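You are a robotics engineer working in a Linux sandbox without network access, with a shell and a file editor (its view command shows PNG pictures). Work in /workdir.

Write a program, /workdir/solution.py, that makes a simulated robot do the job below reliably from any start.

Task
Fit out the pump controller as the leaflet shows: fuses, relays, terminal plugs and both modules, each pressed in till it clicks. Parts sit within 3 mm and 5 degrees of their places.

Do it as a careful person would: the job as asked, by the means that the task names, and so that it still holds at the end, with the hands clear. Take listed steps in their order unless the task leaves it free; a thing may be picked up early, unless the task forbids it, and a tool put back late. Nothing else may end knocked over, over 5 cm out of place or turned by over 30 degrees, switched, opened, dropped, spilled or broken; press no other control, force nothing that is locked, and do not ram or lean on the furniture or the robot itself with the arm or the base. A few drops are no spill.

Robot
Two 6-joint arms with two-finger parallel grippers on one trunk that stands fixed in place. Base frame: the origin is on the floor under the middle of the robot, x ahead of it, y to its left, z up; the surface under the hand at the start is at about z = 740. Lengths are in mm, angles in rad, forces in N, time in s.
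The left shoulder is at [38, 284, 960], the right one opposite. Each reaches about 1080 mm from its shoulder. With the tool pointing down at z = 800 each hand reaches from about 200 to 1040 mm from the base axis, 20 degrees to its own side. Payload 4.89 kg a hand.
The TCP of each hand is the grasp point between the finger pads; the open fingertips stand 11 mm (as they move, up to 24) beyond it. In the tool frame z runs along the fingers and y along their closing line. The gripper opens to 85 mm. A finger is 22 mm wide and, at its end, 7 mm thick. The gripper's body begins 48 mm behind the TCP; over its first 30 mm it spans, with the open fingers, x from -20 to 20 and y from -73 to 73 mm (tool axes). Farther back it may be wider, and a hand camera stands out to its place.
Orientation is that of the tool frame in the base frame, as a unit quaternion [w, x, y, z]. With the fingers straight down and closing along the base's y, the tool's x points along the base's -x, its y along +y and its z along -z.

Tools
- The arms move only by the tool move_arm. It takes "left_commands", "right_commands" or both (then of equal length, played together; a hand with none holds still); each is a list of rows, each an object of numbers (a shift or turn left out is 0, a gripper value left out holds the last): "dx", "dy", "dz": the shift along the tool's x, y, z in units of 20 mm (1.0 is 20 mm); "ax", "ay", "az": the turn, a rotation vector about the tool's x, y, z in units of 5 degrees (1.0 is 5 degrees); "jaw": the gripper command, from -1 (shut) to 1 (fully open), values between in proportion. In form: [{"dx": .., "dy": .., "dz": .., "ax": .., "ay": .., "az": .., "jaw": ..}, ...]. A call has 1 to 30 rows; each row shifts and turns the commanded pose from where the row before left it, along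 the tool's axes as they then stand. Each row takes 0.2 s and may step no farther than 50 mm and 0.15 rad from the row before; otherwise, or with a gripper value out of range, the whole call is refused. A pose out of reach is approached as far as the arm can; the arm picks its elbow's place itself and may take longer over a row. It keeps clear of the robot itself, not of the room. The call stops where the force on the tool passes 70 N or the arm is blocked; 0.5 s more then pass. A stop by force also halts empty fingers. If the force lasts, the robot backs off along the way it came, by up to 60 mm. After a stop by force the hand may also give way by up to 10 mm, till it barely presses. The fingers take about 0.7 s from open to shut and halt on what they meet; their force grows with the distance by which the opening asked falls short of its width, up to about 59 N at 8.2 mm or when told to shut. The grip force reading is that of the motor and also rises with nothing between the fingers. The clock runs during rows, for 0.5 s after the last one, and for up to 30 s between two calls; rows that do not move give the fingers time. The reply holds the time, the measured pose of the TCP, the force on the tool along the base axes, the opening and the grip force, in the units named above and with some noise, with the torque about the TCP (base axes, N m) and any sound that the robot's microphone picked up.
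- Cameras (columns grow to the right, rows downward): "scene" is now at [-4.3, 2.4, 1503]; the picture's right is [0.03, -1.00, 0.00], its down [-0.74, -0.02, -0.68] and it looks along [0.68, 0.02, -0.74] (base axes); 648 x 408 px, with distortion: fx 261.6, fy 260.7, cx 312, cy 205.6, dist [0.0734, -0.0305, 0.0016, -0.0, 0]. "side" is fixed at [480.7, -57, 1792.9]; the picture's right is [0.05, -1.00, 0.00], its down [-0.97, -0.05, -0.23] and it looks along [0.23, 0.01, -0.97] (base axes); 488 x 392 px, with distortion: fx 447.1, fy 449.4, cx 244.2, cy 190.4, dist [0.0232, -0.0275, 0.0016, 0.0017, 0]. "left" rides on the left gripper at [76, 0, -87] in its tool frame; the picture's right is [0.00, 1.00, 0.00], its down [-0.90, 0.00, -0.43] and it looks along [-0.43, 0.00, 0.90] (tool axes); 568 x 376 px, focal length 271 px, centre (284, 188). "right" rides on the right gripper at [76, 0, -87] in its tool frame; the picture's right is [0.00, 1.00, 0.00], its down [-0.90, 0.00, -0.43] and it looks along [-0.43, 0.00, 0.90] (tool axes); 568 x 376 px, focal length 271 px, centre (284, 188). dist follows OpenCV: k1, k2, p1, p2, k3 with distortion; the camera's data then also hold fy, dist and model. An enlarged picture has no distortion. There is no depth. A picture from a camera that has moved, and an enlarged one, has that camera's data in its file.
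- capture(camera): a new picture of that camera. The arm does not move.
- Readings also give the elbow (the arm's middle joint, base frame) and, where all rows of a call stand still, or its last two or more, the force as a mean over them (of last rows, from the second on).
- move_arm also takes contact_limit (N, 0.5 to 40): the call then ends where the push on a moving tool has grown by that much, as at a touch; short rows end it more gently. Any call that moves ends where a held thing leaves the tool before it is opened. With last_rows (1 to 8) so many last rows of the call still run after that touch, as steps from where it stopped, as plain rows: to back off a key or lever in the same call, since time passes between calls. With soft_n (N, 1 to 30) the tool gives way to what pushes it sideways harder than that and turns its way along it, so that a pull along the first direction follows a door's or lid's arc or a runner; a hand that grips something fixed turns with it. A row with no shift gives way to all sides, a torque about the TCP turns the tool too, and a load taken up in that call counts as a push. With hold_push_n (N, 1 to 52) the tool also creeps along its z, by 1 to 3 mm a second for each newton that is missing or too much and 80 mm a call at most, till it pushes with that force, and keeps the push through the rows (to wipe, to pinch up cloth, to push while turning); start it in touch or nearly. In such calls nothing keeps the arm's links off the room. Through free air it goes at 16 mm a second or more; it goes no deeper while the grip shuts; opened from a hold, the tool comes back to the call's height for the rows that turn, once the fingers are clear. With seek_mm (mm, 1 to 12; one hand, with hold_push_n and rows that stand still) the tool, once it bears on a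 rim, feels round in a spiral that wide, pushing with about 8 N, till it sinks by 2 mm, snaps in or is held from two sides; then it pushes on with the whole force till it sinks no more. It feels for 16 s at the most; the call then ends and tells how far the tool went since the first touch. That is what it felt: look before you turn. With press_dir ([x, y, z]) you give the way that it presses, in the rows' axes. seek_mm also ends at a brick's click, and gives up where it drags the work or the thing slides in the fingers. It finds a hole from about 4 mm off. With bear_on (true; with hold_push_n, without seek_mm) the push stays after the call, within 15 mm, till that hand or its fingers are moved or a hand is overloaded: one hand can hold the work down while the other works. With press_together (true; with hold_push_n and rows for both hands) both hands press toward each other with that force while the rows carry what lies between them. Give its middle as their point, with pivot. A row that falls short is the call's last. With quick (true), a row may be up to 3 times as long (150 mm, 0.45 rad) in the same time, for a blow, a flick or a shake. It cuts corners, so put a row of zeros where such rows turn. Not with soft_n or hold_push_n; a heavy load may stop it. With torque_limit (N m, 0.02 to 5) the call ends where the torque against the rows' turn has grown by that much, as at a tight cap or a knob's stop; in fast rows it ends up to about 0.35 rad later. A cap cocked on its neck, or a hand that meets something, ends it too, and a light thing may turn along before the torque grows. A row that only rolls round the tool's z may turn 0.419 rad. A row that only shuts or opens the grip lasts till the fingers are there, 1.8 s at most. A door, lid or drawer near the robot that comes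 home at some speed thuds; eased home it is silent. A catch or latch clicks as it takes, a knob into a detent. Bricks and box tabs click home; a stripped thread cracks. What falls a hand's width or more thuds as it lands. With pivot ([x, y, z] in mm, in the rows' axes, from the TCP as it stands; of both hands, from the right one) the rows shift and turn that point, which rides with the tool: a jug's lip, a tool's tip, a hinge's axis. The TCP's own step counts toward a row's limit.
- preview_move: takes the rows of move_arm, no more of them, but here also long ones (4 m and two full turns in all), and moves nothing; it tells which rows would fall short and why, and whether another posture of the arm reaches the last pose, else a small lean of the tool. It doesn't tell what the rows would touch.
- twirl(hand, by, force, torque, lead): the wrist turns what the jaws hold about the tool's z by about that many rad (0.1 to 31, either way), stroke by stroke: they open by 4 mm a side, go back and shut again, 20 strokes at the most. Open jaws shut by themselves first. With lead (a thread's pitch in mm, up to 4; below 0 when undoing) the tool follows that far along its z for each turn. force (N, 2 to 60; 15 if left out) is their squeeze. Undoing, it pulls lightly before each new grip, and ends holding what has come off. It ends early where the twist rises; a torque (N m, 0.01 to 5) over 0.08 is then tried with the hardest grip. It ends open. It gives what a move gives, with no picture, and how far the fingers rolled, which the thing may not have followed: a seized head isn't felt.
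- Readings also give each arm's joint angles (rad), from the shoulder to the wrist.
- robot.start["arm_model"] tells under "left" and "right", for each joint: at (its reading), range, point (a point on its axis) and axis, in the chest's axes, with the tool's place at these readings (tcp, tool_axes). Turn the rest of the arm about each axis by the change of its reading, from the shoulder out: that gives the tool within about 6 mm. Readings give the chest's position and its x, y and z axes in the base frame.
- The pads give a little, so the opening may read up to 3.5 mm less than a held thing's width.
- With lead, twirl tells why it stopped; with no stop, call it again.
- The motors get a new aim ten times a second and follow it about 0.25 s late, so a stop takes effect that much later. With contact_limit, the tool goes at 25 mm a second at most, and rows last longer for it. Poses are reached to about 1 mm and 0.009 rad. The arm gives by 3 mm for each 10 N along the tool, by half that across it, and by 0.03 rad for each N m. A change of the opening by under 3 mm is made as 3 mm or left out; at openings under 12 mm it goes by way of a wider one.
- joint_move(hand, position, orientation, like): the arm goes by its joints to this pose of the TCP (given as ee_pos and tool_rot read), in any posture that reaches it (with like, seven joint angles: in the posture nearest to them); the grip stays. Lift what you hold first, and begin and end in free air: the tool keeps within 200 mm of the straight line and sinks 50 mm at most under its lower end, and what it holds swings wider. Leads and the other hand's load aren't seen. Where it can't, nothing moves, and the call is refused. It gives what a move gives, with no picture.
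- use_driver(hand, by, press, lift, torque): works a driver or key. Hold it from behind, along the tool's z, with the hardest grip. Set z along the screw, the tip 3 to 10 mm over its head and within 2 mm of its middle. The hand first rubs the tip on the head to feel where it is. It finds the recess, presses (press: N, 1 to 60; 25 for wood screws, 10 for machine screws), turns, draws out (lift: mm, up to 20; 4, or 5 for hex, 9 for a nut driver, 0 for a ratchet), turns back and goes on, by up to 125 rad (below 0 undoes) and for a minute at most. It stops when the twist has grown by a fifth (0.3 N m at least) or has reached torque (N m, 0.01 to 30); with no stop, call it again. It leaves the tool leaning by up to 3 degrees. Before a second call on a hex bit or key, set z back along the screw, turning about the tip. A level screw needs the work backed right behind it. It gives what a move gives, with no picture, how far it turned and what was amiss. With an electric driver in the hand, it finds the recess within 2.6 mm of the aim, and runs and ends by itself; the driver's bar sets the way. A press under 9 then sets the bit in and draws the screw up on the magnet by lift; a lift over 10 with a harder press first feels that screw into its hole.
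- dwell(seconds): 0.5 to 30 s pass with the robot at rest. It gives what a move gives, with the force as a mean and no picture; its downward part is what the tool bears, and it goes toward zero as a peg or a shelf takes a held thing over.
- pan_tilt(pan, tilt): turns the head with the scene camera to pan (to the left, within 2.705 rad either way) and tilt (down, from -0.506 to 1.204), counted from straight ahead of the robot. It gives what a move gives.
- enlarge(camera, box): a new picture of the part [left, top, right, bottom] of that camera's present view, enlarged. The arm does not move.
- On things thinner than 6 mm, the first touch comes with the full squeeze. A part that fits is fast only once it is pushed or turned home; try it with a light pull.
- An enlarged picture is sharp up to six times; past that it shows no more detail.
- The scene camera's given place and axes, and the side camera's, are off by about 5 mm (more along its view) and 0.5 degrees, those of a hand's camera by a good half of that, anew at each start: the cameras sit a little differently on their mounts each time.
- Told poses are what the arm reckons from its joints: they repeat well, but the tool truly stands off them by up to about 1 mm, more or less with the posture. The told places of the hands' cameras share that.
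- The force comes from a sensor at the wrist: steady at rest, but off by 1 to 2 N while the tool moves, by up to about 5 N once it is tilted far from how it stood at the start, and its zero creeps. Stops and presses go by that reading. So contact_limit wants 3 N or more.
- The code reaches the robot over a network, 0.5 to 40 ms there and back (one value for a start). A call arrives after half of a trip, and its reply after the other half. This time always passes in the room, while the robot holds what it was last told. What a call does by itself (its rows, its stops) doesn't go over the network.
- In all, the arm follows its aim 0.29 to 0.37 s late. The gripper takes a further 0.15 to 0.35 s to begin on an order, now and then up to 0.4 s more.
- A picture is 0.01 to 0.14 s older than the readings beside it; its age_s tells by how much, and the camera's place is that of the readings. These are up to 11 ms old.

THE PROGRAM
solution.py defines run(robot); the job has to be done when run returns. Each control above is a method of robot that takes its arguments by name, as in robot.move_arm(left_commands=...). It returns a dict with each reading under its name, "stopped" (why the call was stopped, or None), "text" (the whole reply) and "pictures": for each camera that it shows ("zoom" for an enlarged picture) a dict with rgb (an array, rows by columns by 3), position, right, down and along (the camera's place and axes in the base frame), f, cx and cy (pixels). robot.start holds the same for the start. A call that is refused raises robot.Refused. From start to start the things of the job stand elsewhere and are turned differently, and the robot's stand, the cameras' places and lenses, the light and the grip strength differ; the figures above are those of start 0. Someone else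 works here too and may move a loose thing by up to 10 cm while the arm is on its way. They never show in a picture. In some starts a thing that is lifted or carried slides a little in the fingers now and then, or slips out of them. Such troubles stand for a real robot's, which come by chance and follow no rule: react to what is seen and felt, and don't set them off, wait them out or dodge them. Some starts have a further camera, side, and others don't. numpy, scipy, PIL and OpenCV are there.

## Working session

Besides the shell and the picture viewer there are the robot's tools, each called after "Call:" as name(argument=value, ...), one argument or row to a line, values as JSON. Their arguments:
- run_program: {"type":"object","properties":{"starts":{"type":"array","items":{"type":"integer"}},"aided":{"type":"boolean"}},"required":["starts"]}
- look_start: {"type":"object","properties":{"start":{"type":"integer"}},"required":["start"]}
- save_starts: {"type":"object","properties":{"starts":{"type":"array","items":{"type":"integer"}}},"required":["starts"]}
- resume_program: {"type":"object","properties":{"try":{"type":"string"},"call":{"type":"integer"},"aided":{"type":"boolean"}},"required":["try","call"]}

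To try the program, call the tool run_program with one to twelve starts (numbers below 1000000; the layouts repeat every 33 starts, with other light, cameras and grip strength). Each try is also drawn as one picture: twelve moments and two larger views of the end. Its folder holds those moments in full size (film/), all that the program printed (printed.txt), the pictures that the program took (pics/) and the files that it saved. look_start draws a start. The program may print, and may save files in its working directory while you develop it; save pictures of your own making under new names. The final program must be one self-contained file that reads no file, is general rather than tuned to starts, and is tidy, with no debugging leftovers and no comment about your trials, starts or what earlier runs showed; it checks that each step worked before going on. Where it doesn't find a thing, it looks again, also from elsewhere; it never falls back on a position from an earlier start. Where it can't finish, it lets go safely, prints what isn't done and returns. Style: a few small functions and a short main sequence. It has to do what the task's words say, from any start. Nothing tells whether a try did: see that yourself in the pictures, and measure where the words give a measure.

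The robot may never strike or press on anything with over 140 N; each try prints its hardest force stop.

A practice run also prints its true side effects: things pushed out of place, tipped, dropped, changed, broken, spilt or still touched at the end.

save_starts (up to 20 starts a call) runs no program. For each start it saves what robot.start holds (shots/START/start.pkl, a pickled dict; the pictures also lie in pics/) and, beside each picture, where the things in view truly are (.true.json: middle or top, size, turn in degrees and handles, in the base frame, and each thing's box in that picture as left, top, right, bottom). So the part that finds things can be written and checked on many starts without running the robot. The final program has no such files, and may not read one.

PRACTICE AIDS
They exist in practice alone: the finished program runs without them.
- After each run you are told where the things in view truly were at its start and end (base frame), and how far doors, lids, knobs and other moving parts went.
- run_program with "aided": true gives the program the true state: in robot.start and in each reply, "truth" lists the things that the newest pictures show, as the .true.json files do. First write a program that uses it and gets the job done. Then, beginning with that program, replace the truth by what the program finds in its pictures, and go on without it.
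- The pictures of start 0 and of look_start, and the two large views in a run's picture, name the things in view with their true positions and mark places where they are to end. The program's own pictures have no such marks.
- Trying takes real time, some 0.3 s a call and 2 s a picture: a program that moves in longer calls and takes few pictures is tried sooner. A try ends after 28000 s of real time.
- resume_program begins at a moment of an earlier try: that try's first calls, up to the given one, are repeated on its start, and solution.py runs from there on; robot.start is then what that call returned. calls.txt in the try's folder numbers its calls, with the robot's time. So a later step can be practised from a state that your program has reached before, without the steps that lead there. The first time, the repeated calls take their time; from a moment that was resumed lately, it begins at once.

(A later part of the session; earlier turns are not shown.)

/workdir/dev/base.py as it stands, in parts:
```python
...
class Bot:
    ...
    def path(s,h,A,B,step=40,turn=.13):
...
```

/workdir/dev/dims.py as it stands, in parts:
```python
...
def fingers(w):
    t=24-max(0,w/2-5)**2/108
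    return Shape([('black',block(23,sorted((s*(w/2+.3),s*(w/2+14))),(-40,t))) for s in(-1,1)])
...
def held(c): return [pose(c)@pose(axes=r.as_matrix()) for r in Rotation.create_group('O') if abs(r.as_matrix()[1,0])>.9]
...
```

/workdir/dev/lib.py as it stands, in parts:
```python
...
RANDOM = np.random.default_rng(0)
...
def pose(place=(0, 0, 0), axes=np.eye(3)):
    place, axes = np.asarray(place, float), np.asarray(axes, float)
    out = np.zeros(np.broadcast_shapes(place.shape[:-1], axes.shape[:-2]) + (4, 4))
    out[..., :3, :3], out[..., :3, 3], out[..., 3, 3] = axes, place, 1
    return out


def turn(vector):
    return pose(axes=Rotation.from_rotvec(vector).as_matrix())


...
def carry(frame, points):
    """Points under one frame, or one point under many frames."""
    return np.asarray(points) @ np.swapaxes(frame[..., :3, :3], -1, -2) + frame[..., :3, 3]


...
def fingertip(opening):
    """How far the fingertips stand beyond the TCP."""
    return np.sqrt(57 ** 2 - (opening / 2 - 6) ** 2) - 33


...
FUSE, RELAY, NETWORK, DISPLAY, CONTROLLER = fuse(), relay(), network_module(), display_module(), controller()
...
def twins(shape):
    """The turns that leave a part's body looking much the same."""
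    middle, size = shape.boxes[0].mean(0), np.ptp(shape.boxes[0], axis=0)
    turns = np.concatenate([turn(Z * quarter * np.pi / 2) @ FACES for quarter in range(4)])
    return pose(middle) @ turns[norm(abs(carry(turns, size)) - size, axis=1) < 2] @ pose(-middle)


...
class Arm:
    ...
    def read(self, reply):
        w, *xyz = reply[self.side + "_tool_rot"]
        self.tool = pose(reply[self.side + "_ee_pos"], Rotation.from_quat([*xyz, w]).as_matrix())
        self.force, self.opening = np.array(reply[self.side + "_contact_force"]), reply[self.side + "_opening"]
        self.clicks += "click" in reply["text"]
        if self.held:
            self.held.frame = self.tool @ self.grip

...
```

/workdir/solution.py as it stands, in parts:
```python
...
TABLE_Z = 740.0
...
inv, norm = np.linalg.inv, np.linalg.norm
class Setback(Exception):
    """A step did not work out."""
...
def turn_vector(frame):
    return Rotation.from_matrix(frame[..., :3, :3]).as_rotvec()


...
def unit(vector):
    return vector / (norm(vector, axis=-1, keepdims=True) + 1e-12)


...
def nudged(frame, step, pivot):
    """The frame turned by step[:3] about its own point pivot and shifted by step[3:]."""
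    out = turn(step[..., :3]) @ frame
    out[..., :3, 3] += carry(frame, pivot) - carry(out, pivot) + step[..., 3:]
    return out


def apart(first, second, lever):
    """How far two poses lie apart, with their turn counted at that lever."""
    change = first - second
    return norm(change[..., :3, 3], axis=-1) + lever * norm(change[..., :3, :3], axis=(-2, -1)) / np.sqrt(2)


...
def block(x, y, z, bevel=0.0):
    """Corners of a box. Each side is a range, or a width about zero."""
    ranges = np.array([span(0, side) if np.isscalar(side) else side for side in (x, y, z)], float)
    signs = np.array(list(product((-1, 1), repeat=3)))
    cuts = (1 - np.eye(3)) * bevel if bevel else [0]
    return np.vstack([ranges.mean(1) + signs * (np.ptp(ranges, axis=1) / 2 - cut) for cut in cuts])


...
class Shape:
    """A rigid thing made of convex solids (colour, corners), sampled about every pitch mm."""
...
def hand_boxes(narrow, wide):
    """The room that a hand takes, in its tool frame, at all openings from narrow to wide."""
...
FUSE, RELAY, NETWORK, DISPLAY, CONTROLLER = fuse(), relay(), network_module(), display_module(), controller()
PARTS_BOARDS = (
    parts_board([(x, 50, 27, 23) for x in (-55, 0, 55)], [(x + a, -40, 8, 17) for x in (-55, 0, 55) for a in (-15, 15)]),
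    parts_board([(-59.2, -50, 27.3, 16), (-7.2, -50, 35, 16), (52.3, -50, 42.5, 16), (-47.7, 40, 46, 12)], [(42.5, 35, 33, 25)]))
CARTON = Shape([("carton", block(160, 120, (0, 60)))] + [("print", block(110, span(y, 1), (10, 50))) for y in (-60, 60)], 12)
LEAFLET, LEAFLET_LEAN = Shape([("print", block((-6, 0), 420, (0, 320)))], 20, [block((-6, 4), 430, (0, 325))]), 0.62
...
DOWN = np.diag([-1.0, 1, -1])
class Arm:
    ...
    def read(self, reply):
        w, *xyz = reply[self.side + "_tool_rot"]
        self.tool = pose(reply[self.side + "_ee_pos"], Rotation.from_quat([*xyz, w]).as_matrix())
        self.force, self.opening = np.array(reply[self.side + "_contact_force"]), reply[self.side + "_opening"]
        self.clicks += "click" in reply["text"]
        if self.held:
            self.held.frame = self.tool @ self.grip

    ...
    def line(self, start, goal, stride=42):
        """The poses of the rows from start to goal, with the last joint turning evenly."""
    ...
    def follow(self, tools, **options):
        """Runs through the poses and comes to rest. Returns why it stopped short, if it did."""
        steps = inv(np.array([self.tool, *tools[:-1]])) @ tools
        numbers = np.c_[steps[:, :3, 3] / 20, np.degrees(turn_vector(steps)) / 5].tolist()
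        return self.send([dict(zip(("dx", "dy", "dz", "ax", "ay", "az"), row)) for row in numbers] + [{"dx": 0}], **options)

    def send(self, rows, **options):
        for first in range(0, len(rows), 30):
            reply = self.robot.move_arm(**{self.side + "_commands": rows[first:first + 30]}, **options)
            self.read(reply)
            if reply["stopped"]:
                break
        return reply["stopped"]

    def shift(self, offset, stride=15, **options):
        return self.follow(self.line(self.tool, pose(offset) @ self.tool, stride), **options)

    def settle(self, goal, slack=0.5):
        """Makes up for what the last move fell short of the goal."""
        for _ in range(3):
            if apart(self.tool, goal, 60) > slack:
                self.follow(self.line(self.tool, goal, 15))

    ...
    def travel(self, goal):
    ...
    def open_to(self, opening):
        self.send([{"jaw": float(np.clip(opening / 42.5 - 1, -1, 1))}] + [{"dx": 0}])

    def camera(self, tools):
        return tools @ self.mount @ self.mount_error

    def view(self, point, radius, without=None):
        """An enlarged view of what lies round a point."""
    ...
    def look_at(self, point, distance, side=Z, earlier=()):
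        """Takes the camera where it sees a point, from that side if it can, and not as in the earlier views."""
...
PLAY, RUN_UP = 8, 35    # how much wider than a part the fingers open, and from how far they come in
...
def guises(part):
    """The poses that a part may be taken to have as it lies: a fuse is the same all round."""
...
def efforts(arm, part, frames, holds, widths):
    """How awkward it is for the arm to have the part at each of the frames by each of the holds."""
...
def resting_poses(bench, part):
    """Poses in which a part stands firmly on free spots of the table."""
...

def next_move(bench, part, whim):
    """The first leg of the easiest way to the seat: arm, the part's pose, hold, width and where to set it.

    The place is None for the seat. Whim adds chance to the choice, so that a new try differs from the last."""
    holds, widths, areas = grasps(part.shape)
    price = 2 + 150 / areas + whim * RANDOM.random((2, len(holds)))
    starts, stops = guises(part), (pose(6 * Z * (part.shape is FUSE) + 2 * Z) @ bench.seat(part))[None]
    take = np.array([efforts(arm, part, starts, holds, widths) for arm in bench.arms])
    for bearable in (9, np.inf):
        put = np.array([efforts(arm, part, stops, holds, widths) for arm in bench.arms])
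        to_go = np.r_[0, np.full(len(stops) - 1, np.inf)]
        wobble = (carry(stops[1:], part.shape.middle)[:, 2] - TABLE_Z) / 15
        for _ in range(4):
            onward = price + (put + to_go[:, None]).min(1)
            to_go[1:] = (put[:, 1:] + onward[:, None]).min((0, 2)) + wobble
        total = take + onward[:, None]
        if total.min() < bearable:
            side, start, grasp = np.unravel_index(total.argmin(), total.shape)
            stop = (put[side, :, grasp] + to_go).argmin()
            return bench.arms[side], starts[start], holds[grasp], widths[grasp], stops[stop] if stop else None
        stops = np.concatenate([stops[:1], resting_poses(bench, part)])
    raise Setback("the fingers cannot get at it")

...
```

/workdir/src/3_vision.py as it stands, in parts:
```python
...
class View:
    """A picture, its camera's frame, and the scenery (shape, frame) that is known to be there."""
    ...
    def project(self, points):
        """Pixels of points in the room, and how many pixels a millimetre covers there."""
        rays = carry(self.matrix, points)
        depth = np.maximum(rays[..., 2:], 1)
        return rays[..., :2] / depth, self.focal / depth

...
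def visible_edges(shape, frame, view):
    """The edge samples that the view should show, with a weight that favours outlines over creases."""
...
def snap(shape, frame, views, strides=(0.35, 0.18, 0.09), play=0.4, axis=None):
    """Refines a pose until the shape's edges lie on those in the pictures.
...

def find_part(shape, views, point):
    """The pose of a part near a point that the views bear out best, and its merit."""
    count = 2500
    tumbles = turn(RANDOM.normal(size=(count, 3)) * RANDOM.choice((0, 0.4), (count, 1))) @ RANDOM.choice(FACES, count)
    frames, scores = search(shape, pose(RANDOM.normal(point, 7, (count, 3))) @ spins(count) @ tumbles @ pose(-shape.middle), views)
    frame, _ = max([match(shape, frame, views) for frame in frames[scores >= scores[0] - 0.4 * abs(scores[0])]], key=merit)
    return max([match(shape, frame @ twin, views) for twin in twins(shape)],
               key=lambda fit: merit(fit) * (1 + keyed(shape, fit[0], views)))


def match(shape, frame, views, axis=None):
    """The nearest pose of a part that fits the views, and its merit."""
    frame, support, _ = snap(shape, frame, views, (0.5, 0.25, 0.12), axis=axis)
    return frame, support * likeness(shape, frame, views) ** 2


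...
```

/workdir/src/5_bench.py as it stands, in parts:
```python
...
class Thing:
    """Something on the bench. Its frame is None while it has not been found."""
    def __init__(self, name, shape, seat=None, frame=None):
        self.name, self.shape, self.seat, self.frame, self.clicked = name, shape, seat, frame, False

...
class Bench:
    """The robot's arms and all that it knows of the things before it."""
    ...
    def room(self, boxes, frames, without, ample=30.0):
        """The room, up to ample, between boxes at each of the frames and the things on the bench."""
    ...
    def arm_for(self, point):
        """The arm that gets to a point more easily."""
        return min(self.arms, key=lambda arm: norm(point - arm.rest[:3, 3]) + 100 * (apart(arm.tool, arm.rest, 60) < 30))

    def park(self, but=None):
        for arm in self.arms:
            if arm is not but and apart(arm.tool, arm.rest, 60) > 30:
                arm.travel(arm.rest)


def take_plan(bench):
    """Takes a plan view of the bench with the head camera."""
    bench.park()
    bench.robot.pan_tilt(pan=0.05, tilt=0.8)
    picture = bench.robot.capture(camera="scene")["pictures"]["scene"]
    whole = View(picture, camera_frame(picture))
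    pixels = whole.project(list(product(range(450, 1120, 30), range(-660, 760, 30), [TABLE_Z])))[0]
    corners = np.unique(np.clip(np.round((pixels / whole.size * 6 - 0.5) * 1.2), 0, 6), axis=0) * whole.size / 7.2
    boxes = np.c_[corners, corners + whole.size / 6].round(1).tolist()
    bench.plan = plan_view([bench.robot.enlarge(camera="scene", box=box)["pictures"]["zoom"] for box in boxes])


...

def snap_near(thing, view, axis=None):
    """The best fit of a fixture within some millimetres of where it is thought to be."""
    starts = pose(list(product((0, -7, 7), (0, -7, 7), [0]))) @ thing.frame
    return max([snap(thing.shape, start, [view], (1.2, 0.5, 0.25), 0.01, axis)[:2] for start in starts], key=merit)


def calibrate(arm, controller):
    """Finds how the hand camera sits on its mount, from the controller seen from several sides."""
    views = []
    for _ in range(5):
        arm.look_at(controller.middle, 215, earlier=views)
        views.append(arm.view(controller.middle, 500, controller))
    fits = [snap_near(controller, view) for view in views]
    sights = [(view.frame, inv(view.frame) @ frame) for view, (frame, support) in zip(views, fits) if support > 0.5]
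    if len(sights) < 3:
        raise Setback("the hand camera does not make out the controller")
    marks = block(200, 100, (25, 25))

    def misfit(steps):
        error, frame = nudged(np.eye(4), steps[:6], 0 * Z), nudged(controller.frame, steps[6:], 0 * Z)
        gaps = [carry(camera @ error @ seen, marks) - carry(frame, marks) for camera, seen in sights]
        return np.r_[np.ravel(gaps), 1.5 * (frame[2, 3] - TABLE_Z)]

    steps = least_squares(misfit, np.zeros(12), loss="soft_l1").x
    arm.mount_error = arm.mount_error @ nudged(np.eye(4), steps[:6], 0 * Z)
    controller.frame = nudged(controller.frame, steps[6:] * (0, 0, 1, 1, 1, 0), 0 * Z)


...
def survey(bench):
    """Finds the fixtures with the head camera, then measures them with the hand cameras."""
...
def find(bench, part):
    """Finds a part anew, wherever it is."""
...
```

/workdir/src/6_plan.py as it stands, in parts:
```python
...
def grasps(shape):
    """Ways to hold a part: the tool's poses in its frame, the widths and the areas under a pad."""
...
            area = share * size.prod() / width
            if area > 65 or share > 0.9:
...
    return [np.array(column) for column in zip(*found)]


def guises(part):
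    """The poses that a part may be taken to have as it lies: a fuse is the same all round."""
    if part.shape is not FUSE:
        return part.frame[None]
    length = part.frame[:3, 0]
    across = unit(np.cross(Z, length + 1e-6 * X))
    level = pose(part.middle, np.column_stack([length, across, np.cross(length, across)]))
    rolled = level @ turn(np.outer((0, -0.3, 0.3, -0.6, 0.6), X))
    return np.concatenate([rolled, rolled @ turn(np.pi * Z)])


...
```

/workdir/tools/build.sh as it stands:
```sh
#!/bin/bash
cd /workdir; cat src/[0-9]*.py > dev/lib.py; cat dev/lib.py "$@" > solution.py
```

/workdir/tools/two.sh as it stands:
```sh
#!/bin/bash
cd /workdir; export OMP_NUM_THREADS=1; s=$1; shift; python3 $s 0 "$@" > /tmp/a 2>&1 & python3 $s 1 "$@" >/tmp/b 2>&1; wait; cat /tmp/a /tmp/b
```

View /tmp/m.png

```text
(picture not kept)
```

```bash
cd /workdir && python3 - <<'E'
p='src/6_plan.py'; s=open(p).read()
a=s.index('    middle, size = shape.boxes[0]'); b=s.index('def guises')
s=s[:a]+'''    body, key = shape.boxes[:2]
    pinches = [(X, body), (Y, body)]
    if shape is not FUSE:
        pinches.append((Z, key + [0 * Z, shape.extent[0, 1] * Z]))
    cloud, found = RANDOM.uniform(-0.5, 0.5, (4000, 3)), []
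    for (closing, box), sign, angle in product(pinches, (1, -1), np.arange(24) * np.pi / 12):
        size, along = np.ptp(box, axis=0), carry(turn(closing * angle), np.roll(closing, 1))
        width, axes = closing @ size, np.column_stack([np.cross(sign * closing, along), sign * closing, along])
        sideways, _, ahead = (cloud * size @ axes).T
        for depth, offset in product((-9, -6, -2.5, 0, 3), (0, -6, 6)):
            share = np.mean((abs(sideways - offset) < 11) & (ahead < depth))
            area = share * size.prod() / width
            if area > 65 or share > 0.9:
                found.append((pose(box.mean(0), axes) @ pose((offset, 0, depth - fingertip(width))), width, area))
    return [np.array(column) for column in zip(*found)]


'''+s[b:]
open(p,'w').write(s)
E
tools/build.sh dev/collect.py; tools/two.sh dev/tplan.py | grep -E "NONE|^(1|3|22|9):"
```

```text
1: f(Ly-0>0) f(Ly0>0) f(Ly0>0) r(Lx45>-45)(Ly0>0) r(Lx0>0)(Ly45>-45) r(Lx45>-45)(Ly0>0) g(Rx45>-45)(Ly0>0) o(Rx48>0) b(Rx45>-45)(Ly45>-45) n(Lx-30>60)(Ly45>-45)(Ry-45>45) d(Ry17>0)  17s
3: f(Ly-0>0) f(Ly-15>-15) f(Ly-15>-15) r(Lx46>-45)(Ly-45>45) r(Lx-0>0)(Rx45>-45) r(Lx24>0)(Rx45>-45) g(Lx1>0)(Lx60>-30) o(Rx-15>-15)(Lx60>-30) b(Rx0>0)(Lx60>-30) n(Rx-30>60) d(Ly-17>0)  12s
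22: f(Ly-0>0) f(Ly-0>0) f(Ly-1>0) r(Lx45>-45)(Ly45>-45) r(Lx-0>0)(Lx45>-45)(Ly0>0) r(Lx45>-45)(Ly0>0) g(Rx-30>-30)(Ly60>-30) o(Rx45>-45)(Ly0>0) b(Rx0>0)(Lx60>-30) n(Rx-0>0)(Lx-45>45)(Ly-45>45)(Ry-45>45) d(Lx-34>45)(Lx-45>45)  25s
4: fNONE f(Ly15>15) f(Ly-15>-15) r(Rx45>-45) r(Lx-0>0)(Rx45>-45) r(Lx0>0)(Rx45>-45) g(Rx45>-45)(Ly0>0) o(Rx-4>45) b(Lx-44>45) n(Rx0>0)(Rx45>-45) d(Rx-13>-15)  9s
9: f(Ly-0>0) f(Ly0>0) f(Ly-0>0) r(Lx43>-30) r(Lx0>0)(Lx45>-45) r(Lx45>-45) g(Rx-30>60)(Ly0>0) o(Ry44>-45)(Ry60>-30) b(Rx0>0)(Lx60>-30) n(Rx15>15)(Lx45>-45) d(Ry5>0)  14s
```

```bash
cd /workdir && cat > src/7_skills.py <<'E'


# ---------------------------------------------------------------- skills

def glance(arm, part, axis=None):
    """The part's pose as the hand camera sees it from where it is; None if it is not about where it should be."""
    views = [arm.view(part.middle, part.shape.radius + 12, part)]
    frame, worth = match(part.shape, part.frame, views, axis)
    if worth < 0.45:
        steps = RANDOM.normal(size=(25, 6)) * np.repeat((0.15, 3.5), 3)
        if axis is not None:
            steps = np.c_[np.outer(steps[:, 0], axis), np.cross(steps[:, 3:], axis)]
        starts = [frame, *nudged(part.frame, steps, part.shape.middle)]
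        frame, worth = max([match(part.shape, start, views, axis) for start in starts], key=merit)
    return frame if worth > 0.25 else None


def pick(arm, part, hold, width):
    """Grips a part by that hold and lifts it."""
    arm.open_to(width + PLAY)
    arm.travel(part.frame @ hold @ pose(-RUN_UP * Z))
    seen = glance(arm, part)
    if seen is None or norm(carry(seen, part.shape.middle) - part.middle) > 5:
        raise Setback("it has moved")
    offset, sight = carry(seen, part.shape.middle) - part.middle, unit(part.middle - arm.camera(arm.tool)[:3, 3])
    part.frame = pose(offset - sight * (offset @ sight)) @ part.frame
    goal = part.frame @ hold
    arm.settle(goal @ pose(-RUN_UP * Z))
    if arm.follow(arm.line(arm.tool, goal, 4), contact_limit=6) and apart(arm.tool, goal, 0) > 2:
        raise Setback("the fingers met something")
    arm.settle(goal)
    arm.open_to(0)
    if abs(arm.opening - width) > 4:
        raise Setback("the fingers did not get hold of it")
    arm.held, arm.grip = part, inv(hold)
    arm.shift(50 * Z, 10)


def check_grip(arm):
    """Sees how the part sits in the fingers."""
    part = arm.held
    frame = glance(arm, part, arm.tool[:3, 1]) if arm.opening > 4 else None
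    if frame is None:
        raise Setback("it has slipped")
    arm.grip = inv(arm.tool) @ frame
    part.frame = frame


def sight_seat(bench, arm, part):
    """The part's seat as the hand camera sees it from where it is."""
    seat, controller = bench.seat(part), bench.controller
    frame, support, _ = snap(CONTROLLER, controller.frame, [arm.view(seat[:3, 3], 70, controller)], (0.5, 0.25, 0.12), 0.01)
    place = carry(frame, part.seat)
    if support < 0.4 or norm(place - seat[:3, 3]) > 4:
        raise Setback("the socket is not where it was")
    return pose(place, seat[:3, :3])


def hover(arm, frame):
    """Brings the held part to a pose close by."""
    goal = frame @ inv(arm.grip)
    if arm.room(goal[None])[0] < -3:
        raise Setback("it sits askew in the fingers")
    arm.settle(goal, 0.3)


def touch_down(arm, frame):
    """Lowers the held part till it bears on something, at the frame or above it. Returns how far above."""
    free, load = arm.force, arm.held.frame
    arm.shift((frame[2, 3] - load[2, 3] - 1) * Z, 1, contact_limit=4)
    height = arm.held.frame[2, 3] - frame[2, 3]
    if norm(arm.force - free) > 3:
        arm.shift((arm.force - free) * (0.1, 0.1, 0.2))
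    return height


def let_go(arm):
    """Opens the fingers and draws them back."""
    arm.held = None
    arm.open_to(arm.opening + PLAY)
    arm.shift(-RUN_UP * arm.tool[:3, 2], 8)


def set_down(arm, frame):
    """Stands the held part on the table."""
    arm.travel(pose(20 * Z) @ frame @ inv(arm.grip))
    check_grip(arm)
    hover(arm, pose(4 * Z) @ frame)
    touch_down(arm, frame)
    let_go(arm)


def set_in(bench, arm):
    """Lines the held part up with its socket and sets it in."""
    part = arm.held
    clear = pose((3 + max(8, -part.shape.extent[0, 0, 2])) * Z)
    arm.travel(pose(10 * Z) @ clear @ bench.seat(part) @ inv(arm.grip))
    for _ in range(3):
        for _ in range(2):
            check_grip(arm)
            seat = sight_seat(bench, arm, part)
            hover(arm, clear @ seat)
        if touch_down(arm, seat) < (9 if part.shape is FUSE else 6.5):
            return let_go(arm)
        arm.shift(8 * Z)
    raise Setback("it does not go in")


def press(bench, part):
    """Presses a part that sits in its socket, harder and harder, till it clicks."""
    top = bench.seat(part) @ pose(part.shape.extent[0, 1] * Z)
    tools = top @ turn(np.outer(np.arange(4), Z * np.pi / 2)) @ pose(fingertip(0) * Z, DOWN)
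    hand, above = hand_boxes(0, 0), pose(14 * Z)
    ease = [np.minimum(np.minimum(arm.room(tools, hand, part), arm.room(above @ above @ tools, hand, part)), 3)
            + (2, 0, 2, 0) - apart(tools, arm.tool, 100) / 200 for arm in bench.arms]
    side, way = np.unravel_index(np.argmax(ease), (2, 4))
    arm = bench.arms[side]
    arm.open_to(0)
    arm.travel(above @ tools[way])
    arm.settle(above @ tools[way])
    clicks = arm.clicks
    arm.shift(-15 * Z, 2, contact_limit=4)
    for force in (12, 24, 36, 46, 52):
        arm.send([{"dx": 0}] * 5, hold_push_n=force)
        if arm.clicks > clicks:
            part.clicked = True
            break
    arm.settle(above @ above @ tools[way], 3)


def off_seat(bench, part):
    """How far a part is beside its seat, how far above it, and by what angle it is turned from it."""
    local = inv(bench.seat(part)) @ guises(part)
    return norm(local[0, :2, 3]), local[0, 2, 3], norm(turn_vector(local), axis=1).min()


def inspect(bench, part):
    """Checks from two sides that a part is where it was left, and finds it anew if it is not."""
    arm, views = bench.arm_for(part.middle), []
    for _ in range(2):
        arm.look_at(part.middle, 175, Z, views)
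        views.append(arm.view(part.middle, part.shape.radius + 20, part))
    frame, worth = max([match(part.shape, pose(rise * Z) @ part.frame, views) for rise in (0, 4)], key=merit)
    if worth < 0.35:
        return find(bench, part)
    part.frame = frame


def free_hands(bench):
    """Puts down what a hand holds and takes the hands up from the bench."""
    for arm in bench.arms:
        if arm.held and arm.opening > 4:
            part, stops = arm.held, resting_poses(bench, arm.held)
            cost = efforts(arm, part, stops, inv(arm.grip)[None], np.array([arm.opening]))[:, 0]
            frame = stops[np.argmin(cost + carry(stops, part.shape.middle)[:, 2] / 10)]
            arm.travel(pose(15 * Z) @ frame @ inv(arm.grip))
            touch_down(arm, pose(-8 * Z) @ frame)
        if arm.held or arm.room(arm.tool[None])[0] < 10:
            let_go(arm)


def fit(bench, part):
    """Gets one part into its seat. Tells whether it is seen to be home."""
    setbacks = 0
    for _ in range(14):
        try:
            free_hands(bench)
            if part.frame is None or part.doubtful:
                find(bench, part)
                part.doubtful = False
            beside, above, angle = off_seat(bench, part)
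            if beside < 2 and above < 1.5 and angle < 0.07 and part.clicked:
                return True
            if beside < 3 and above < 9 and angle < 0.15:
                press(bench, part)
                part.frame = bench.seat(part)
            else:
                arm, part.frame, hold, width, stop = next_move(bench, part, setbacks / 2)
                pick(arm, part, hold, width)
                set_in(bench, arm) if stop is None else set_down(arm, stop)
            inspect(bench, part)
        except (Setback, bench.robot.Refused) as trouble:
            print(f"{part.name}: {trouble}")
            part.doubtful, setbacks = True, setbacks + 1
    return False


def run(robot):
    bench = Bench(robot)
    survey(bench)
    for part in sorted(bench.parts, key=lambda part: -part.shape.radius * (part.shape is not FUSE)):
        with suppress(Setback):
            find(bench, part)
    for part in bench.parts:
        if not fit(bench, part):
            print("not done:", part.name)
            break
    free_hands(bench)
    bench.park()
E
sed -i 's/self.name, self.shape, self.seat, self.frame, self.clicked = name, shape, seat, frame, False/self.name, self.shape, self.seat, self.frame = name, shape, seat, frame\n        self.clicked = self.doubtful = False/' src/5_bench.py
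python3 - <<'E'
p='/workdir/src/3_vision.py'; s=open(p).read()
s=s.replace('''    frame, support, _ = snap(shape, frame, views, (0.5, 0.25, 0.12), axis=axis)
''','''    frame, support, as_seen = snap(shape, frame, views, (0.5, 0.25, 0.12), axis=axis)
    frame = frame if len(views) > 1 else as_seen
''')
open(p,'w').write(s)
E
cat > dev/trace.py <<'E'


# ======================= development tracer (not part of the final program)
import pickle, time, os, builtins, traceback
np.set_printoptions(precision=1, suppress=True, linewidth=220)
_LOG = open('log.txt', 'w'); _S = dict(calls=0, t=0, pic=0, best=None, bench=None)
def log(*a): builtins.print('%d %.0f' % (_S['calls'], _S['t']), *a, file=_LOG, flush=True)
def print(*a): log('!!', *a); builtins.print(_S['calls'], *a)
def _six(T): return np.r_[T[:3, 3], np.degrees(turn_vector(T))]
def _diff(A, B, p=(0, 0, 0)): return np.r_[carry(A, p) - carry(B, p), np.degrees(turn_vector(A @ inv(B)))]
def _save(tag, shape, frame, views):
    ims = []
    for v in views:
        im = v.rgb[:, :, ::-1].copy()
        if frame is not None:
            for q in v.project(carry(frame, visible_edges(shape, frame, v)[0]))[0]: cv2.circle(im, tuple(int(a) for a in q * 16), 12, (255, 0, 255), -1, cv2.LINE_AA, 4)
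        cv2.putText(im, '%d %s' % (_S['calls'], tag), (5, 22), 0, .8, (0, 255, 255), 2); ims.append(im)
    os.makedirs('dbg', exist_ok=True)
    for k, im in enumerate(ims): cv2.imwrite('dbg/%04d_%s%d.jpg' % (_S['calls'], tag, k), im)
class _Robot:
    def __init__(s, r): s.r, s.start, s.Refused = r, r.start, r.Refused
    def __getattr__(s, name):
        def call(**k):
            r = getattr(s.r, name)(**k); _S['calls'] += 1; _S['t'] = r.get('time', _S['t'])
            if name == 'move_arm':
                h = 'left' if 'left_commands' in k else 'right'; o = {a: b for a, b in k.items() if 'commands' not in a}
                extra = [l for l in r['text'].split('\n') if not l.startswith(('left_', 'right_', 'time', 'chest', 'head'))]
                if o or r['stopped'] or 'jaw' in k[h + '_commands'][0] or 'sound' in r['text'] or norm(r[h + '_contact_force']) > 8:
                    log('    mv', h[0], o, np.array(r[h + '_ee_pos']), 'F', np.array(r[h + '_contact_force']), 'op', r[h + '_opening'], ' | '.join(extra)[:200])
            return r
        return call
def _wrap(name, after=None, before=None):
    f = globals()[name]
    def g(*a, **k):
        if before: before(*a, **k)
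        r = f(*a, **k)
        if after: after(r, *a, **k)
        return r
    globals()[name] = g
def _m(r, shape, frame, views, axis=None):
    if _S['best'] is None or r[1] > _S['best'][1]: _S['best'] = (r[0], r[1], views)
def _clear(*a, **k): _S['best'] = None
def _gl(r, arm, part, axis=None):
    F, m, V = _S['best']; R = inv(arm.tool); log('  glance' if axis is None else '  grip', '%.2f' % m, _diff(R @ F, R @ part.frame, part.shape.middle)); _save('glance' if axis is None else 'grip', part.shape, F, V)
def _sn(r, shape, frame, views, *a, **k): _S['snap'] = (r, views)
def _ss(bench, arm, part):
    try: return _sight_seat(bench, arm, part)
    finally:
        r, V = _S['snap']; log('  seat %.2f' % r[1], _diff(r[0], bench.controller.frame, part.seat)); _save('seat', CONTROLLER, r[0], V)
_sight_seat, sight_seat = sight_seat, _ss
def _in(r, bench, part):
    F, m, V = _S['best']; log(' inspect %.2f' % m, _diff(part.frame, _S['was'], part.shape.middle), 'off', np.array(off_seat(bench, part)) * (1, 1, 57.3)); _save('insp', part.shape, F, V)
def _in0(bench, part): _S['best'] = None; _S['was'] = part.frame
def _tilt(T): return round(np.degrees(np.arccos(min(1, -T[2, 2]))) * np.sign(T[2, 0] + 1e-3))
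def _nm(r, bench, part, whim):
    arm, F, H, w, stop = r; G = bench.seat(part) if stop is None else stop
    log('PLAN', part.name, arm.side, 'w %.0f' % w, part.middle, _tilt(F @ H), '>', _tilt(G @ H), 'seat' if stop is None else G[:3, 3], 'cpu %.0f' % time.process_time())
def _state(bench, part, *a):
    _S['bench'] = bench; os.makedirs('state', exist_ok=True); A = (CONTROLLER, CARTON, *PARTS_BOARDS, LEAFLET)
    pickle.dump(dict(table=bench.table.shape.solids, fix=[(t.name, A.index(t.shape), t.frame) for t in bench.fixtures[1:]], parts=[{k: v for k, v in vars(p).items() if k != 'shape'} for p in bench.parts],
                     E=[a.mount_error for a in bench.arms], C=bench.plan_error), open('state/%d.pkl' % _S['calls'], 'wb'))
_wrap('match', _m); _wrap('snap', _sn); _wrap('glance', _gl, _clear); _wrap('inspect', _in, _in0); _wrap('next_move', _nm, _state)
_wrap('find_part', lambda r, shape, views, point: (log('  find_part', len(views), '%.2f' % r[1], carry(r[0], shape.middle), 'up', r[0][2, :3]), _save('find', shape, r[0], views)))
_wrap('find', None, lambda bench, part: log('FIND', part.name))
_wrap('take_plan', lambda r, bench: (log('take_plan'), _save('plan', None, None, [View(*bench.plan)])))
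_wrap('snap_near', lambda r, thing, view, axis=None: (log('  near', thing.name, '%.2f' % r[1], _diff(r[0], thing.frame)), _save('near', thing.shape, r[0], [view])))
_wrap('calibrate', lambda r, arm, c: log('calib', arm.side, _six(arm.mount_error), _six(c.frame)))
_wrap('touch_down', lambda r, arm, frame: log('  touch', _diff(arm.held.frame, frame)), lambda arm, frame: log('  hover', _diff(arm.held.frame, frame), 'F', arm.force))
_wrap('press', None, lambda bench, part: (_state(bench, part), log('PRESS', part.name, 'home tcp z %.1f' % (bench.seat(part)[2, 3] + part.shape.extent[0, 1, 2] + fingertip(0)))))
_wrap('fit', lambda r, bench, part: log('FIT', part.name, r))
_run = run
def run(robot):
    if RESUME:
        D = pickle.load(open(RESUME, 'rb')); A = (CONTROLLER, CARTON, *PARTS_BOARDS, LEAFLET); _S['calls'] = int(os.path.basename(RESUME)[:-4])
        bench = Bench(_Robot(robot)); bench.plan_error = D['C']
        bench.table, bench.controller, *_ = bench.fixtures = [Thing('table', Shape(D['table'], boxes=[block(4000, 4000, (0, TABLE_Z))]), frame=np.eye(4))] + [Thing(n, A[i], frame=F) for n, i, F in D['fix']]
        for p, d in zip(bench.parts, D['parts']): vars(p).update(d)
        for a, E in zip(bench.arms, D['E']): a.mount_error = E
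        for part in bench.parts:
            if not fit(bench, part): break
        return
    try: _run(_Robot(robot))
    except Exception: print(traceback.format_exc()[-700:])
    import resource; print('end t=%.0f cpu=%.0f mem=%d' % (_S['t'], time.process_time(), resource.getrusage(0).ru_maxrss / 1024))
RESUME = None
E
cat > /tmp/lim.py <<'E'
_fit=fit
def fit(bench, part):
    global free_hands
    _S['n']=0
    try: _fit(bench, part)
    except KeyError: pass
    return True
def _cnt(bench):
    _S['n']+=1
    if _S['n']==6: raise KeyError
_wrap('free_hands',None,_cnt)
E
tools/build.sh dev/trace.py /tmp/lim.py; python3 -m pyflakes solution.py 2>/dev/null | head
```

```text
(no output)
```

Call:
run_program(
  starts=[0,5],
)

```text
start 0: the program ran to its end; ended at 1573 s after 1023 calls; force stops 0; side effects: ctl relay3 is still touched; picture: runs/010_start0/film.png
truly, at the start (base frame, mm): pump controller middle [653.0, -34.0, 762.0], turned 0.0 degrees; pump relay middle [713.0, 300.0, 761.0], turned -113.0 degrees; pump fuse middle [685.0, 120.0, 745.0], turned 85.0 degrees; pump relay middle [917.0, 3.0, 751.0], turned -7.0 degrees; pump fuse middle [746.0, 83.0, 745.0], turned 36.0 degrees; pump relay middle [832.0, 161.0, 751.0], turned -40.0 degrees; pump fuse middle [949.0, 225.0, 745.0], turned 101.0 degrees; terminal plug middle [850.0, -283.0, 758.0], turned -146.0 degrees; terminal plug middle [717.0, -162.0, 748.0], turned -36.0 degrees; terminal plug middle [679.0, -287.0, 748.0], turned 38.0 degrees; network module middle [898.0, -266.0, 759.0], turned -88.0 degrees; display module middle [846.0, -388.0, 753.0], turned 60.0 degrees; parts board middle [709.0, 310.0, 751.0], turned -99.0 degrees
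truly, at the end (base frame, mm): pump controller middle [653.0, -35.0, 762.0], turned 0.0 degrees; pump relay middle [614.0, 151.0, 762.0], turned 180.0 degrees; pump fuse middle [534.0, -39.0, 767.0], turned 180.0 degrees; pump relay middle [917.0, 3.0, 751.0], turned -7.0 degrees; pump fuse middle [491.0, 175.0, 745.0], turned 0.0 degrees; pump relay middle [589.0, 13.0, 796.0], turned 0.0 degrees; pump fuse middle [490.0, -275.0, 745.0], turned -180.0 degrees; terminal plug middle [850.0, -283.0, 758.0], turned -146.0 degrees; terminal plug middle [717.0, -162.0, 748.0], turned -36.0 degrees; terminal plug middle [679.0, -287.0, 748.0], turned 38.0 degrees; network module middle [898.0, -266.0, 759.0], turned -88.0 degrees; display module middle [846.0, -388.0, 753.0], turned 60.0 degrees; parts board middle [709.0, 310.0, 751.0], turned -99.0 degrees; parts board middle [800.0, -285.0, 751.0], turned -90.0 degrees; stock carton middle [780.0, -530.0, 770.0], turned -92.0 degrees
146 fuse: it has slipped
255 fuse: it has slipped
287 fuse: it has slipped
316 fuse: it has slipped
341 fuse: it has slipped
367 fuse: it has slipped
385 fuse: it has slipped
449 fuse: it has slipped
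475 fuse: it has slipped
506 fuse: it has slipped
558 relay: it does not go in
619 relay: it does not go in
682 relay: it does not go in
742 relay: it does not go in
804 relay: it does not go in
858 relay: it does not go in
918 relay: it does not go in
1023 relay: it does not go in
1023 relay: there is no clear way
1023 relay: there is no clear way
1023 relay: there is no clear way
1023 relay: there is no clear way
1023 relay: there is no clear way
1023 relay: there is no clear way
1023 green plug: there is no clear way
1023 green plug: there is no clear way
1023 green plug: there is no clear way
1023 green plug: there is no clear way
1023 green plug: there is no clear way
1023 orange plug: there is no clear way
1023 orange plug: there is no clear way
1023 orange plug: there is no clear way
1023 orange plug: there is no clear way
1023 orange plug: there is no clear way
1023 blue plug: there is no clear way
1023 blue plug: there is no clear way
1023 blue plug: there is no clear way
1023 blue plug: there is no clear way
1023 blue plug: there is no clear way
1023 network module: there is no clear way
1023 network module: there is no clear way
1023 network module: there is no clear way
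1023 network module: there is no clear way
1023 network module: there is no clear way
1023 display module: there is no clear way
1023 display module: there is no clear way
1023 display module: there is no clear way
1023 display module: there is no clear way
1023 display module: there is no clear way
1023 Traceback (most recent call last):
  File "solution.py", line 1326, in run
    try: _run(_Robot(robot))
         ~~~~^^^^^^^^^^^^^^^
  File "solution.py", line 1243, in run
    free_hands(bench)
    ~~~~~~~~~~^^^^^^^
  File "solution.py", line 1280, in g
    r = f(*a, **k)
  File "solution.py", line 1201, in free_hands
    arm.travel(pose(15 * Z) @ frame @ inv(arm.grip))
    ~~~~~~~~~~^^^^^^^^^^^^^^^^^^^^^^^^^^^^^^^^^^^^^^
  File "solution.py", line 715, in travel
    raise Setback("there is no clear way")
<run_path>.Setback: there is no clear way

1023 end t=1573 cpu=134 mem=750

start 5: the program ran to its end; ended at 2498 s after 1787 calls; force stops 1, the hardest at 70 N; side effects: ctl network is still touched; picture: runs/010_start5/film.png
truly, at the start (base frame, mm): pump controller middle [707.0, 95.0, 762.0], turned -1.0 degrees; pump relay middle [705.0, 437.0, 751.0], turned 116.0 degrees; pump fuse middle [947.0, 353.0, 745.0], turned 104.0 degrees; pump relay middle [756.0, 239.0, 755.0], turned 161.0 degrees; pump fuse middle [744.0, 497.0, 745.0], turned -17.0 degrees; pump relay middle [939.0, 57.0, 751.0], turned 56.0 degrees; pump fuse middle [652.0, 335.0, 745.0], turned 73.0 degrees; terminal plug middle [784.0, -280.0, 750.0], turned 20.0 degrees; terminal plug middle [677.0, -238.0, 758.0], turned 91.0 degrees; terminal plug middle [930.0, -75.0, 748.0], turned 38.0 degrees; network module middle [756.0, -240.0, 761.0], turned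 -97.0 degrees; display module middle [772.0, -45.0, 751.0], turned 88.0 degrees; stock carton middle [780.0, 630.0, 770.0], turned -87.0 degrees; parts board middle [834.0, 366.0, 751.0], turned -72.0 degrees; parts board middle [750.0, -184.0, 751.0], turned -89.0 degrees; stock carton middle [950.0, 620.0, 770.0], turned -94.0 degrees
truly, at the end (base frame, mm): pump controller middle [707.0, 96.0, 762.0], turned -1.0 degrees; pump relay middle [698.0, 144.0, 781.0], turned -1.0 degrees; pump fuse middle [698.0, 92.0, 767.0], turned -1.0 degrees; pump relay middle [502.0, -150.0, 762.0], turned 180.0 degrees; pump fuse middle [588.0, 94.0, 767.0], turned -1.0 degrees; pump relay middle [643.0, 145.0, 781.0], turned -1.0 degrees; pump fuse middle [643.0, 93.0, 767.0], turned 179.0 degrees; terminal plug middle [501.0, -326.0, 752.0], turned 1.0 degrees; terminal plug middle [577.0, 350.0, 752.0], turned 1.0 degrees; terminal plug middle [578.0, -50.0, 752.0], turned 1.0 degrees; network module middle [764.0, 142.0, 796.0], turned -2.0 degrees; display module middle [772.0, -45.0, 751.0], turned 88.0 degrees; parts board middle [834.0, 366.0, 751.0], turned -72.0 degrees; leaflet middle [1116.0, 90.0, 873.0], turned -91.0 degrees; parts board middle [750.0, -184.0, 751.0], turned -89.0 degrees
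578 relay: it does not go in
640 relay: it does not go in
701 relay: it does not go in
760 relay: it does not go in
821 relay: it does not go in
1112 green plug: it does not go in
1172 green plug: it does not go in
1234 green plug: it does not go in
1296 green plug: it does not go in
1376 orange plug: it does not go in
1437 orange plug: it does not go in
1499 orange plug: it does not go in
1559 orange plug: it does not go in
1637 blue plug: it does not go in
1724 blue plug: it does not go in
1738 blue plug: it has moved
1787 network module: it does not go in
1787 network module: there is no clear way
1787 network module: there is no clear way
1787 network module: there is no clear way
1787 network module: there is no clear way
1787 display module: there is no clear way
1787 display module: there is no clear way
1787 display module: there is no clear way
1787 display module: there is no clear way
1787 display module: there is no clear way
1787 Traceback (most recent call last):
  File "solution.py", line 1326, in run
    try: _run(_Robot(robot))
         ~~~~^^^^^^^^^^^^^^^
  File "solution.py", line 1243, in run
    free_hands(bench)
    ~~~~~~~~~~^^^^^^^
  File "solution.py", line 1280, in g
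    r = f(*a, **k)
  File "solution.py", line 1201, in free_hands
    arm.travel(pose(15 * Z) @ frame @ inv(arm.grip))
    ~~~~~~~~~~^^^^^^^^^^^^^^^^^^^^^^^^^^^^^^^^^^^^^^
  File "solution.py", line 715, in travel
    raise Setback("there is no clear way")
<run_path>.Setback: there is no clear way

1787 end t=2498 cpu=164 mem=749
```

```bash
cd /workdir; f=runs/010_start5/log.txt; grep -E "calib|near (cart|parts)" $f; grep -c find_part $f; n=$(grep -n PLAN $f | head -1 | cut -d: -f1); sed -n "$n,$((n+27))p" $f | cut -c1-260; echo ...; awk '$1>=520 && $1<=580' $f | cut -c1-170
```

```text
34 38 calib left [-4.2  0.4  4.2 -0.2  0.1 -0.1] [706.8  95.6 740.   -0.    0.   -0.4]
45 68 calib right [ 1.4  4.3 -2.   0.2  0.1  0.1] [706.4  95.3 740.   -0.    0.   -0.6]
47 76   near carton 0.71 [ 0.2  1.5 -0.   0.   0.  -0.2]
49 80   near carton 0.71 [ 2.   1.5  0.   0.   0.  -0.3]
51 83   near parts board 0.77 [ 0.5  0.7 -0.   0.   0.  -0.2]
54 91   near parts board 0.73 [ 3.6  1.6 -0.  -0.  -0.   0.1]
56 93   near carton 0.70 [ 4.4  1.7 -0.   0.   0.   0.2]
58 95   near carton 0.74 [ 1.6  0.7 -0.   0.  -0.   0.3]
62
236 395 PLAN fuse left w 38 [743.7 497.9 746.4] 0 > 0 seat cpu 68
237 399     mv l {} [934.9 342.3 828. ] F [ 0.5  0.5 -0.2] op 46.4 left joints allow a turn about the tool's z of: [5.061, -0.873]
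239 405   glance 0.63 [ -0.4  -0.3   1.    1.1 -29.3   0.4]
242 410     mv l {'contact_limit': 6} [743.9 497.8 765.4] F [0.7 0.5 0.1] op 46.4 left joints allow a turn about the tool's z of: [0.873, -5.236]
246 415     mv l {} [743.1 498.2 765.4] F [0.9 0.7 0. ] op 38.0 left joints allow a turn about the tool's z of: [0.873, -5.236]
249 421   grip 0.72 [ -0.3  -0.8   0.1   0.  -11.7   0. ]
250 421   seat 0.77 [-0.  -0.   0.5 -0.  -0.4  0.2]
254 424   grip 0.71 [ 0.  -0.3  0.1 -0.  26.7 -0. ]
255 424   seat 0.78 [ 0.3  0.1  0.4  0.  -0.6  0.2]
258 428   hover [ 0.1 -0.2 10.7 -0.1 -0.1 -0.1] F [ 1.3 -0.1  0. ]
259 430     mv l {'contact_limit': 4} [586.8  99.  793.7] F [ 0.9  0.  -0.1] op 38.0 left joints allow a turn about the tool's z of: [1.571, -4.363] | stopped in row 7 (left hand): the force on the tool changed by as much as was asked; the commanded pose now l
259 430   touch [-0.2  0.6  6.9 -0.1 -0.1 -0.1]
260 432     mv l {} [586.8  99.  793.7] F [0.6 0.2 0.4] op 46.7 left joints allow a turn about the tool's z of: [1.571, -4.363]
265 438  inspect 0.78 [  0.5  -0.7  -0.5 -17.2   0.3   0.4] off [0.7 6.8 0.2]
265 438 PRESS fuse home tcp z 795.9
266 440     mv l {} [606.3  47.4 842.3] F [-0.1  0.1 -0.5] op 0.0 left joints allow a turn about the tool's z of: [0.873, -5.061]
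271 449     mv l {'contact_limit': 4} [586.4  93.1 800.5] F [ 1.2  0.3 -0.3] op 0.0 left joints allow a turn about the tool's z of: [1.745, -4.189] | stopped in row 7 (left hand): the force on the tool changed by as much as was asked; the commanded pose now li
272 451     mv l {'hold_push_n': 12} [586.8  92.9 797.3] F [-0.4  1.1  8.5] op 0.0 left joints allow a turn about the tool's z of: [1.745, -4.189] | heard: snap
273 452     mv l {'hold_push_n': 24} [586.8  93.  795.7] F [-3.6  3.7 25. ] op 0.0 left joints allow a turn about the tool's z of: [1.745, -4.189]
274 454     mv l {'hold_push_n': 36} [586.8  93.  795.7] F [-6.7  5.1 36.2] op 0.0 left joints allow a turn about the tool's z of: [1.745, -4.189]
275 456     mv l {'hold_push_n': 46} [586.8  93.  795.6] F [-9.   6.3 45.5] op 0.0 left joints allow a turn about the tool's z of: [1.745, -4.189]
276 457     mv l {'hold_push_n': 52} [586.8  93.  795.5] F [-10.6   6.8  52.2] op 0.0 left joints allow a turn about the tool's z of: [1.745, -4.189]
282 464  inspect 0.74 [ 1.1  0.5  0.9 -2.9  0.   0.3] off [1.2 0.9 0.3]
282 464 PRESS fuse home tcp z 795.9
283 465     mv l {} [606.   47.2 834.8] F [ 0.3  0.2 -0.7] op 0.0 left joints allow a turn about the tool's z of: [0.873, -5.061]
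288 475     mv l {'contact_limit': 4} [586.6  92.9 795.6] F [0.5 0.2 0.1] op 0.0 left joints allow a turn about the tool's z of: [1.745, -4.189] | stopped in row 9 (left hand): the force on the tool changed by as much as was asked; the commanded pose now lies 
289 476     mv l {'hold_push_n': 12} [586.5  92.9 795.5] F [-2.4  1.9 11.7] op 0.0 left joints allow a turn about the tool's z of: [1.745, -4.189]
290 478     mv l {'hold_push_n': 24} [586.5  92.9 795.4] F [-5.6  3.2 23.5] op 0.0 left joints allow a turn about the tool's z of: [1.745, -4.189]
...
520 812     mv l {'hold_push_n': 24} [696.3  91.  795.7] F [-6.3  3.1 23.1] op 0.0 left joints allow a turn about the tool's z of: [1.745, -4.363] | stops so far: 1, the 
521 814     mv l {'hold_push_n': 36} [696.3  90.9 795.6] F [-10.    4.3  35.4] op 0.0 left joints allow a turn about the tool's z of: [1.745, -4.363] | stops so far: 1, t
522 815     mv l {'hold_push_n': 46} [696.3  90.9 795.5] F [-13.    5.6  46.1] op 0.0 left joints allow a turn about the tool's z of: [1.745, -4.363] | stops so far: 1, t
523 817     mv l {'hold_push_n': 52} [696.3  90.9 795.5] F [-14.9   6.4  52.4] op 0.0 left joints allow a turn about the tool's z of: [1.745, -4.363] | stops so far: 1, t
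529 825  inspect 0.75 [  1.2   0.4   0.8 -34.2   0.2   0.2] off [1.3 0.8 0.2]
529 825 PLAN relay left w 28 [756.  240.  756.2] 41 > -30 seat cpu 78
530 827     mv l {} [679.   41.6 832. ] F [ 0.4  0.5 -1.3] op 35.9 left joints allow a turn about the tool's z of: [0.524, -5.585] | stops so far: 1, the hardest at 70 N
533 836   glance 0.78 [-0.1  0.  -0.1 -0.4  0.2 -0.1]
537 842     mv l {'contact_limit': 6} [760.9 257.5 772.8] F [ 0.5 -1.   0. ] op 35.9 left joints allow a turn about the tool's z of: [4.014, -2.094] | stops so far: 1, th
540 845     mv l {} [761.4 256.4 773. ] F [-0.1 -1.8  1.6] op 27.9 left joints allow a turn about the tool's z of: [4.014, -2.094] | stops so far: 1, the hardest at 70 N
543 853   grip 0.69 [-0.6 -0.6  0.5 -0.   0.8 -0. ]
544 853   seat 0.76 [ 0.  -0.4  0.2 -0.  -0.2  0.4]
548 856   grip 0.67 [-0.6 -0.3 -0.3  0.  -0.1  0. ]
549 856   seat 0.72 [ 0.1 -0.3  0.2 -0.1 -0.2  0.4]
552 859   hover [-0.1  0.1 11.4 -0.1 -0.  -0.1] F [ 0.7 -1.  -0.7]
553 861     mv l {'contact_limit': 4} [587.8 155.5 811.2] F [ 0.6 -0.2 -1.2] op 27.9 left joints allow a turn about the tool's z of: [1.396, -4.538] | stops so far: 1, th
553 861   touch [0.2 0.2 8.  0.  0.1 0.1]
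555 862   grip 0.68 [-0.8 -0.2  0.   0.  -0.1  0. ]
556 862   seat 0.73 [ 0.2 -0.7  0.3 -0.1 -0.2  0.5]
560 865   grip 0.68 [-0.5 -0.2 -0.4  0.  -0.2  0. ]
561 865   seat 0.73 [ 0.1 -0.5  0.5 -0.1 -0.2  0.4]
564 868   hover [ 0.4  0.6 11.2 -0.2 -0.4 -0.2] F [ 0.  -0.3 -1.2]
565 870     mv l {'contact_limit': 4} [588.  155.7 810.1] F [ 1.  -1.4 -1.1] op 27.9 left joints allow a turn about the tool's z of: [1.396, -4.538] | stops so far: 1, th
565 870   touch [ 0.4  0.7  6.7 -0.1 -0.3 -0. ]
567 872   grip 0.68 [-0.9 -0.4 -0.3  0.  -0.1  0. ]
568 872   seat 0.74 [-0.  -0.6  0.4 -0.1 -0.2  0.5]
572 875   grip 0.67 [-0.4 -0.1 -0.5  0.  -0.2 -0. ]
573 875   seat 0.73 [ 0.1 -0.5  0.4 -0.  -0.2  0.5]
576 878   hover [-0.2 -0.6 11.1 -0.2  0.  -0. ] F [ 0.6 -0.7 -1.2]
577 880     mv l {'contact_limit': 4} [588.  155.5 810.6] F [ 1.6 -0.5 -1.2] op 27.9 left joints allow a turn about the tool's z of: [1.396, -4.538] | stops so far: 1, th
577 880   touch [ 0.3  0.5  7.2 -0.2  0.  -0. ]
578 881 !! relay: it does not go in
579 884   hover [-0.9  1.4 21.8  0.3 -0.  -0.1] F [ 0.8 -0.2 -0.2]
580 888     mv l {'contact_limit': 4} [ 501.6 -138.2  784.9] F [ 1.1 -0.7  0.5] op 27.9 left joints allow a turn about the tool's z of: [2.094, -3.84] | stops so far: 1, 
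580 888   touch [-1.6  1.2  9.   0.4  0.  -0.2]
```

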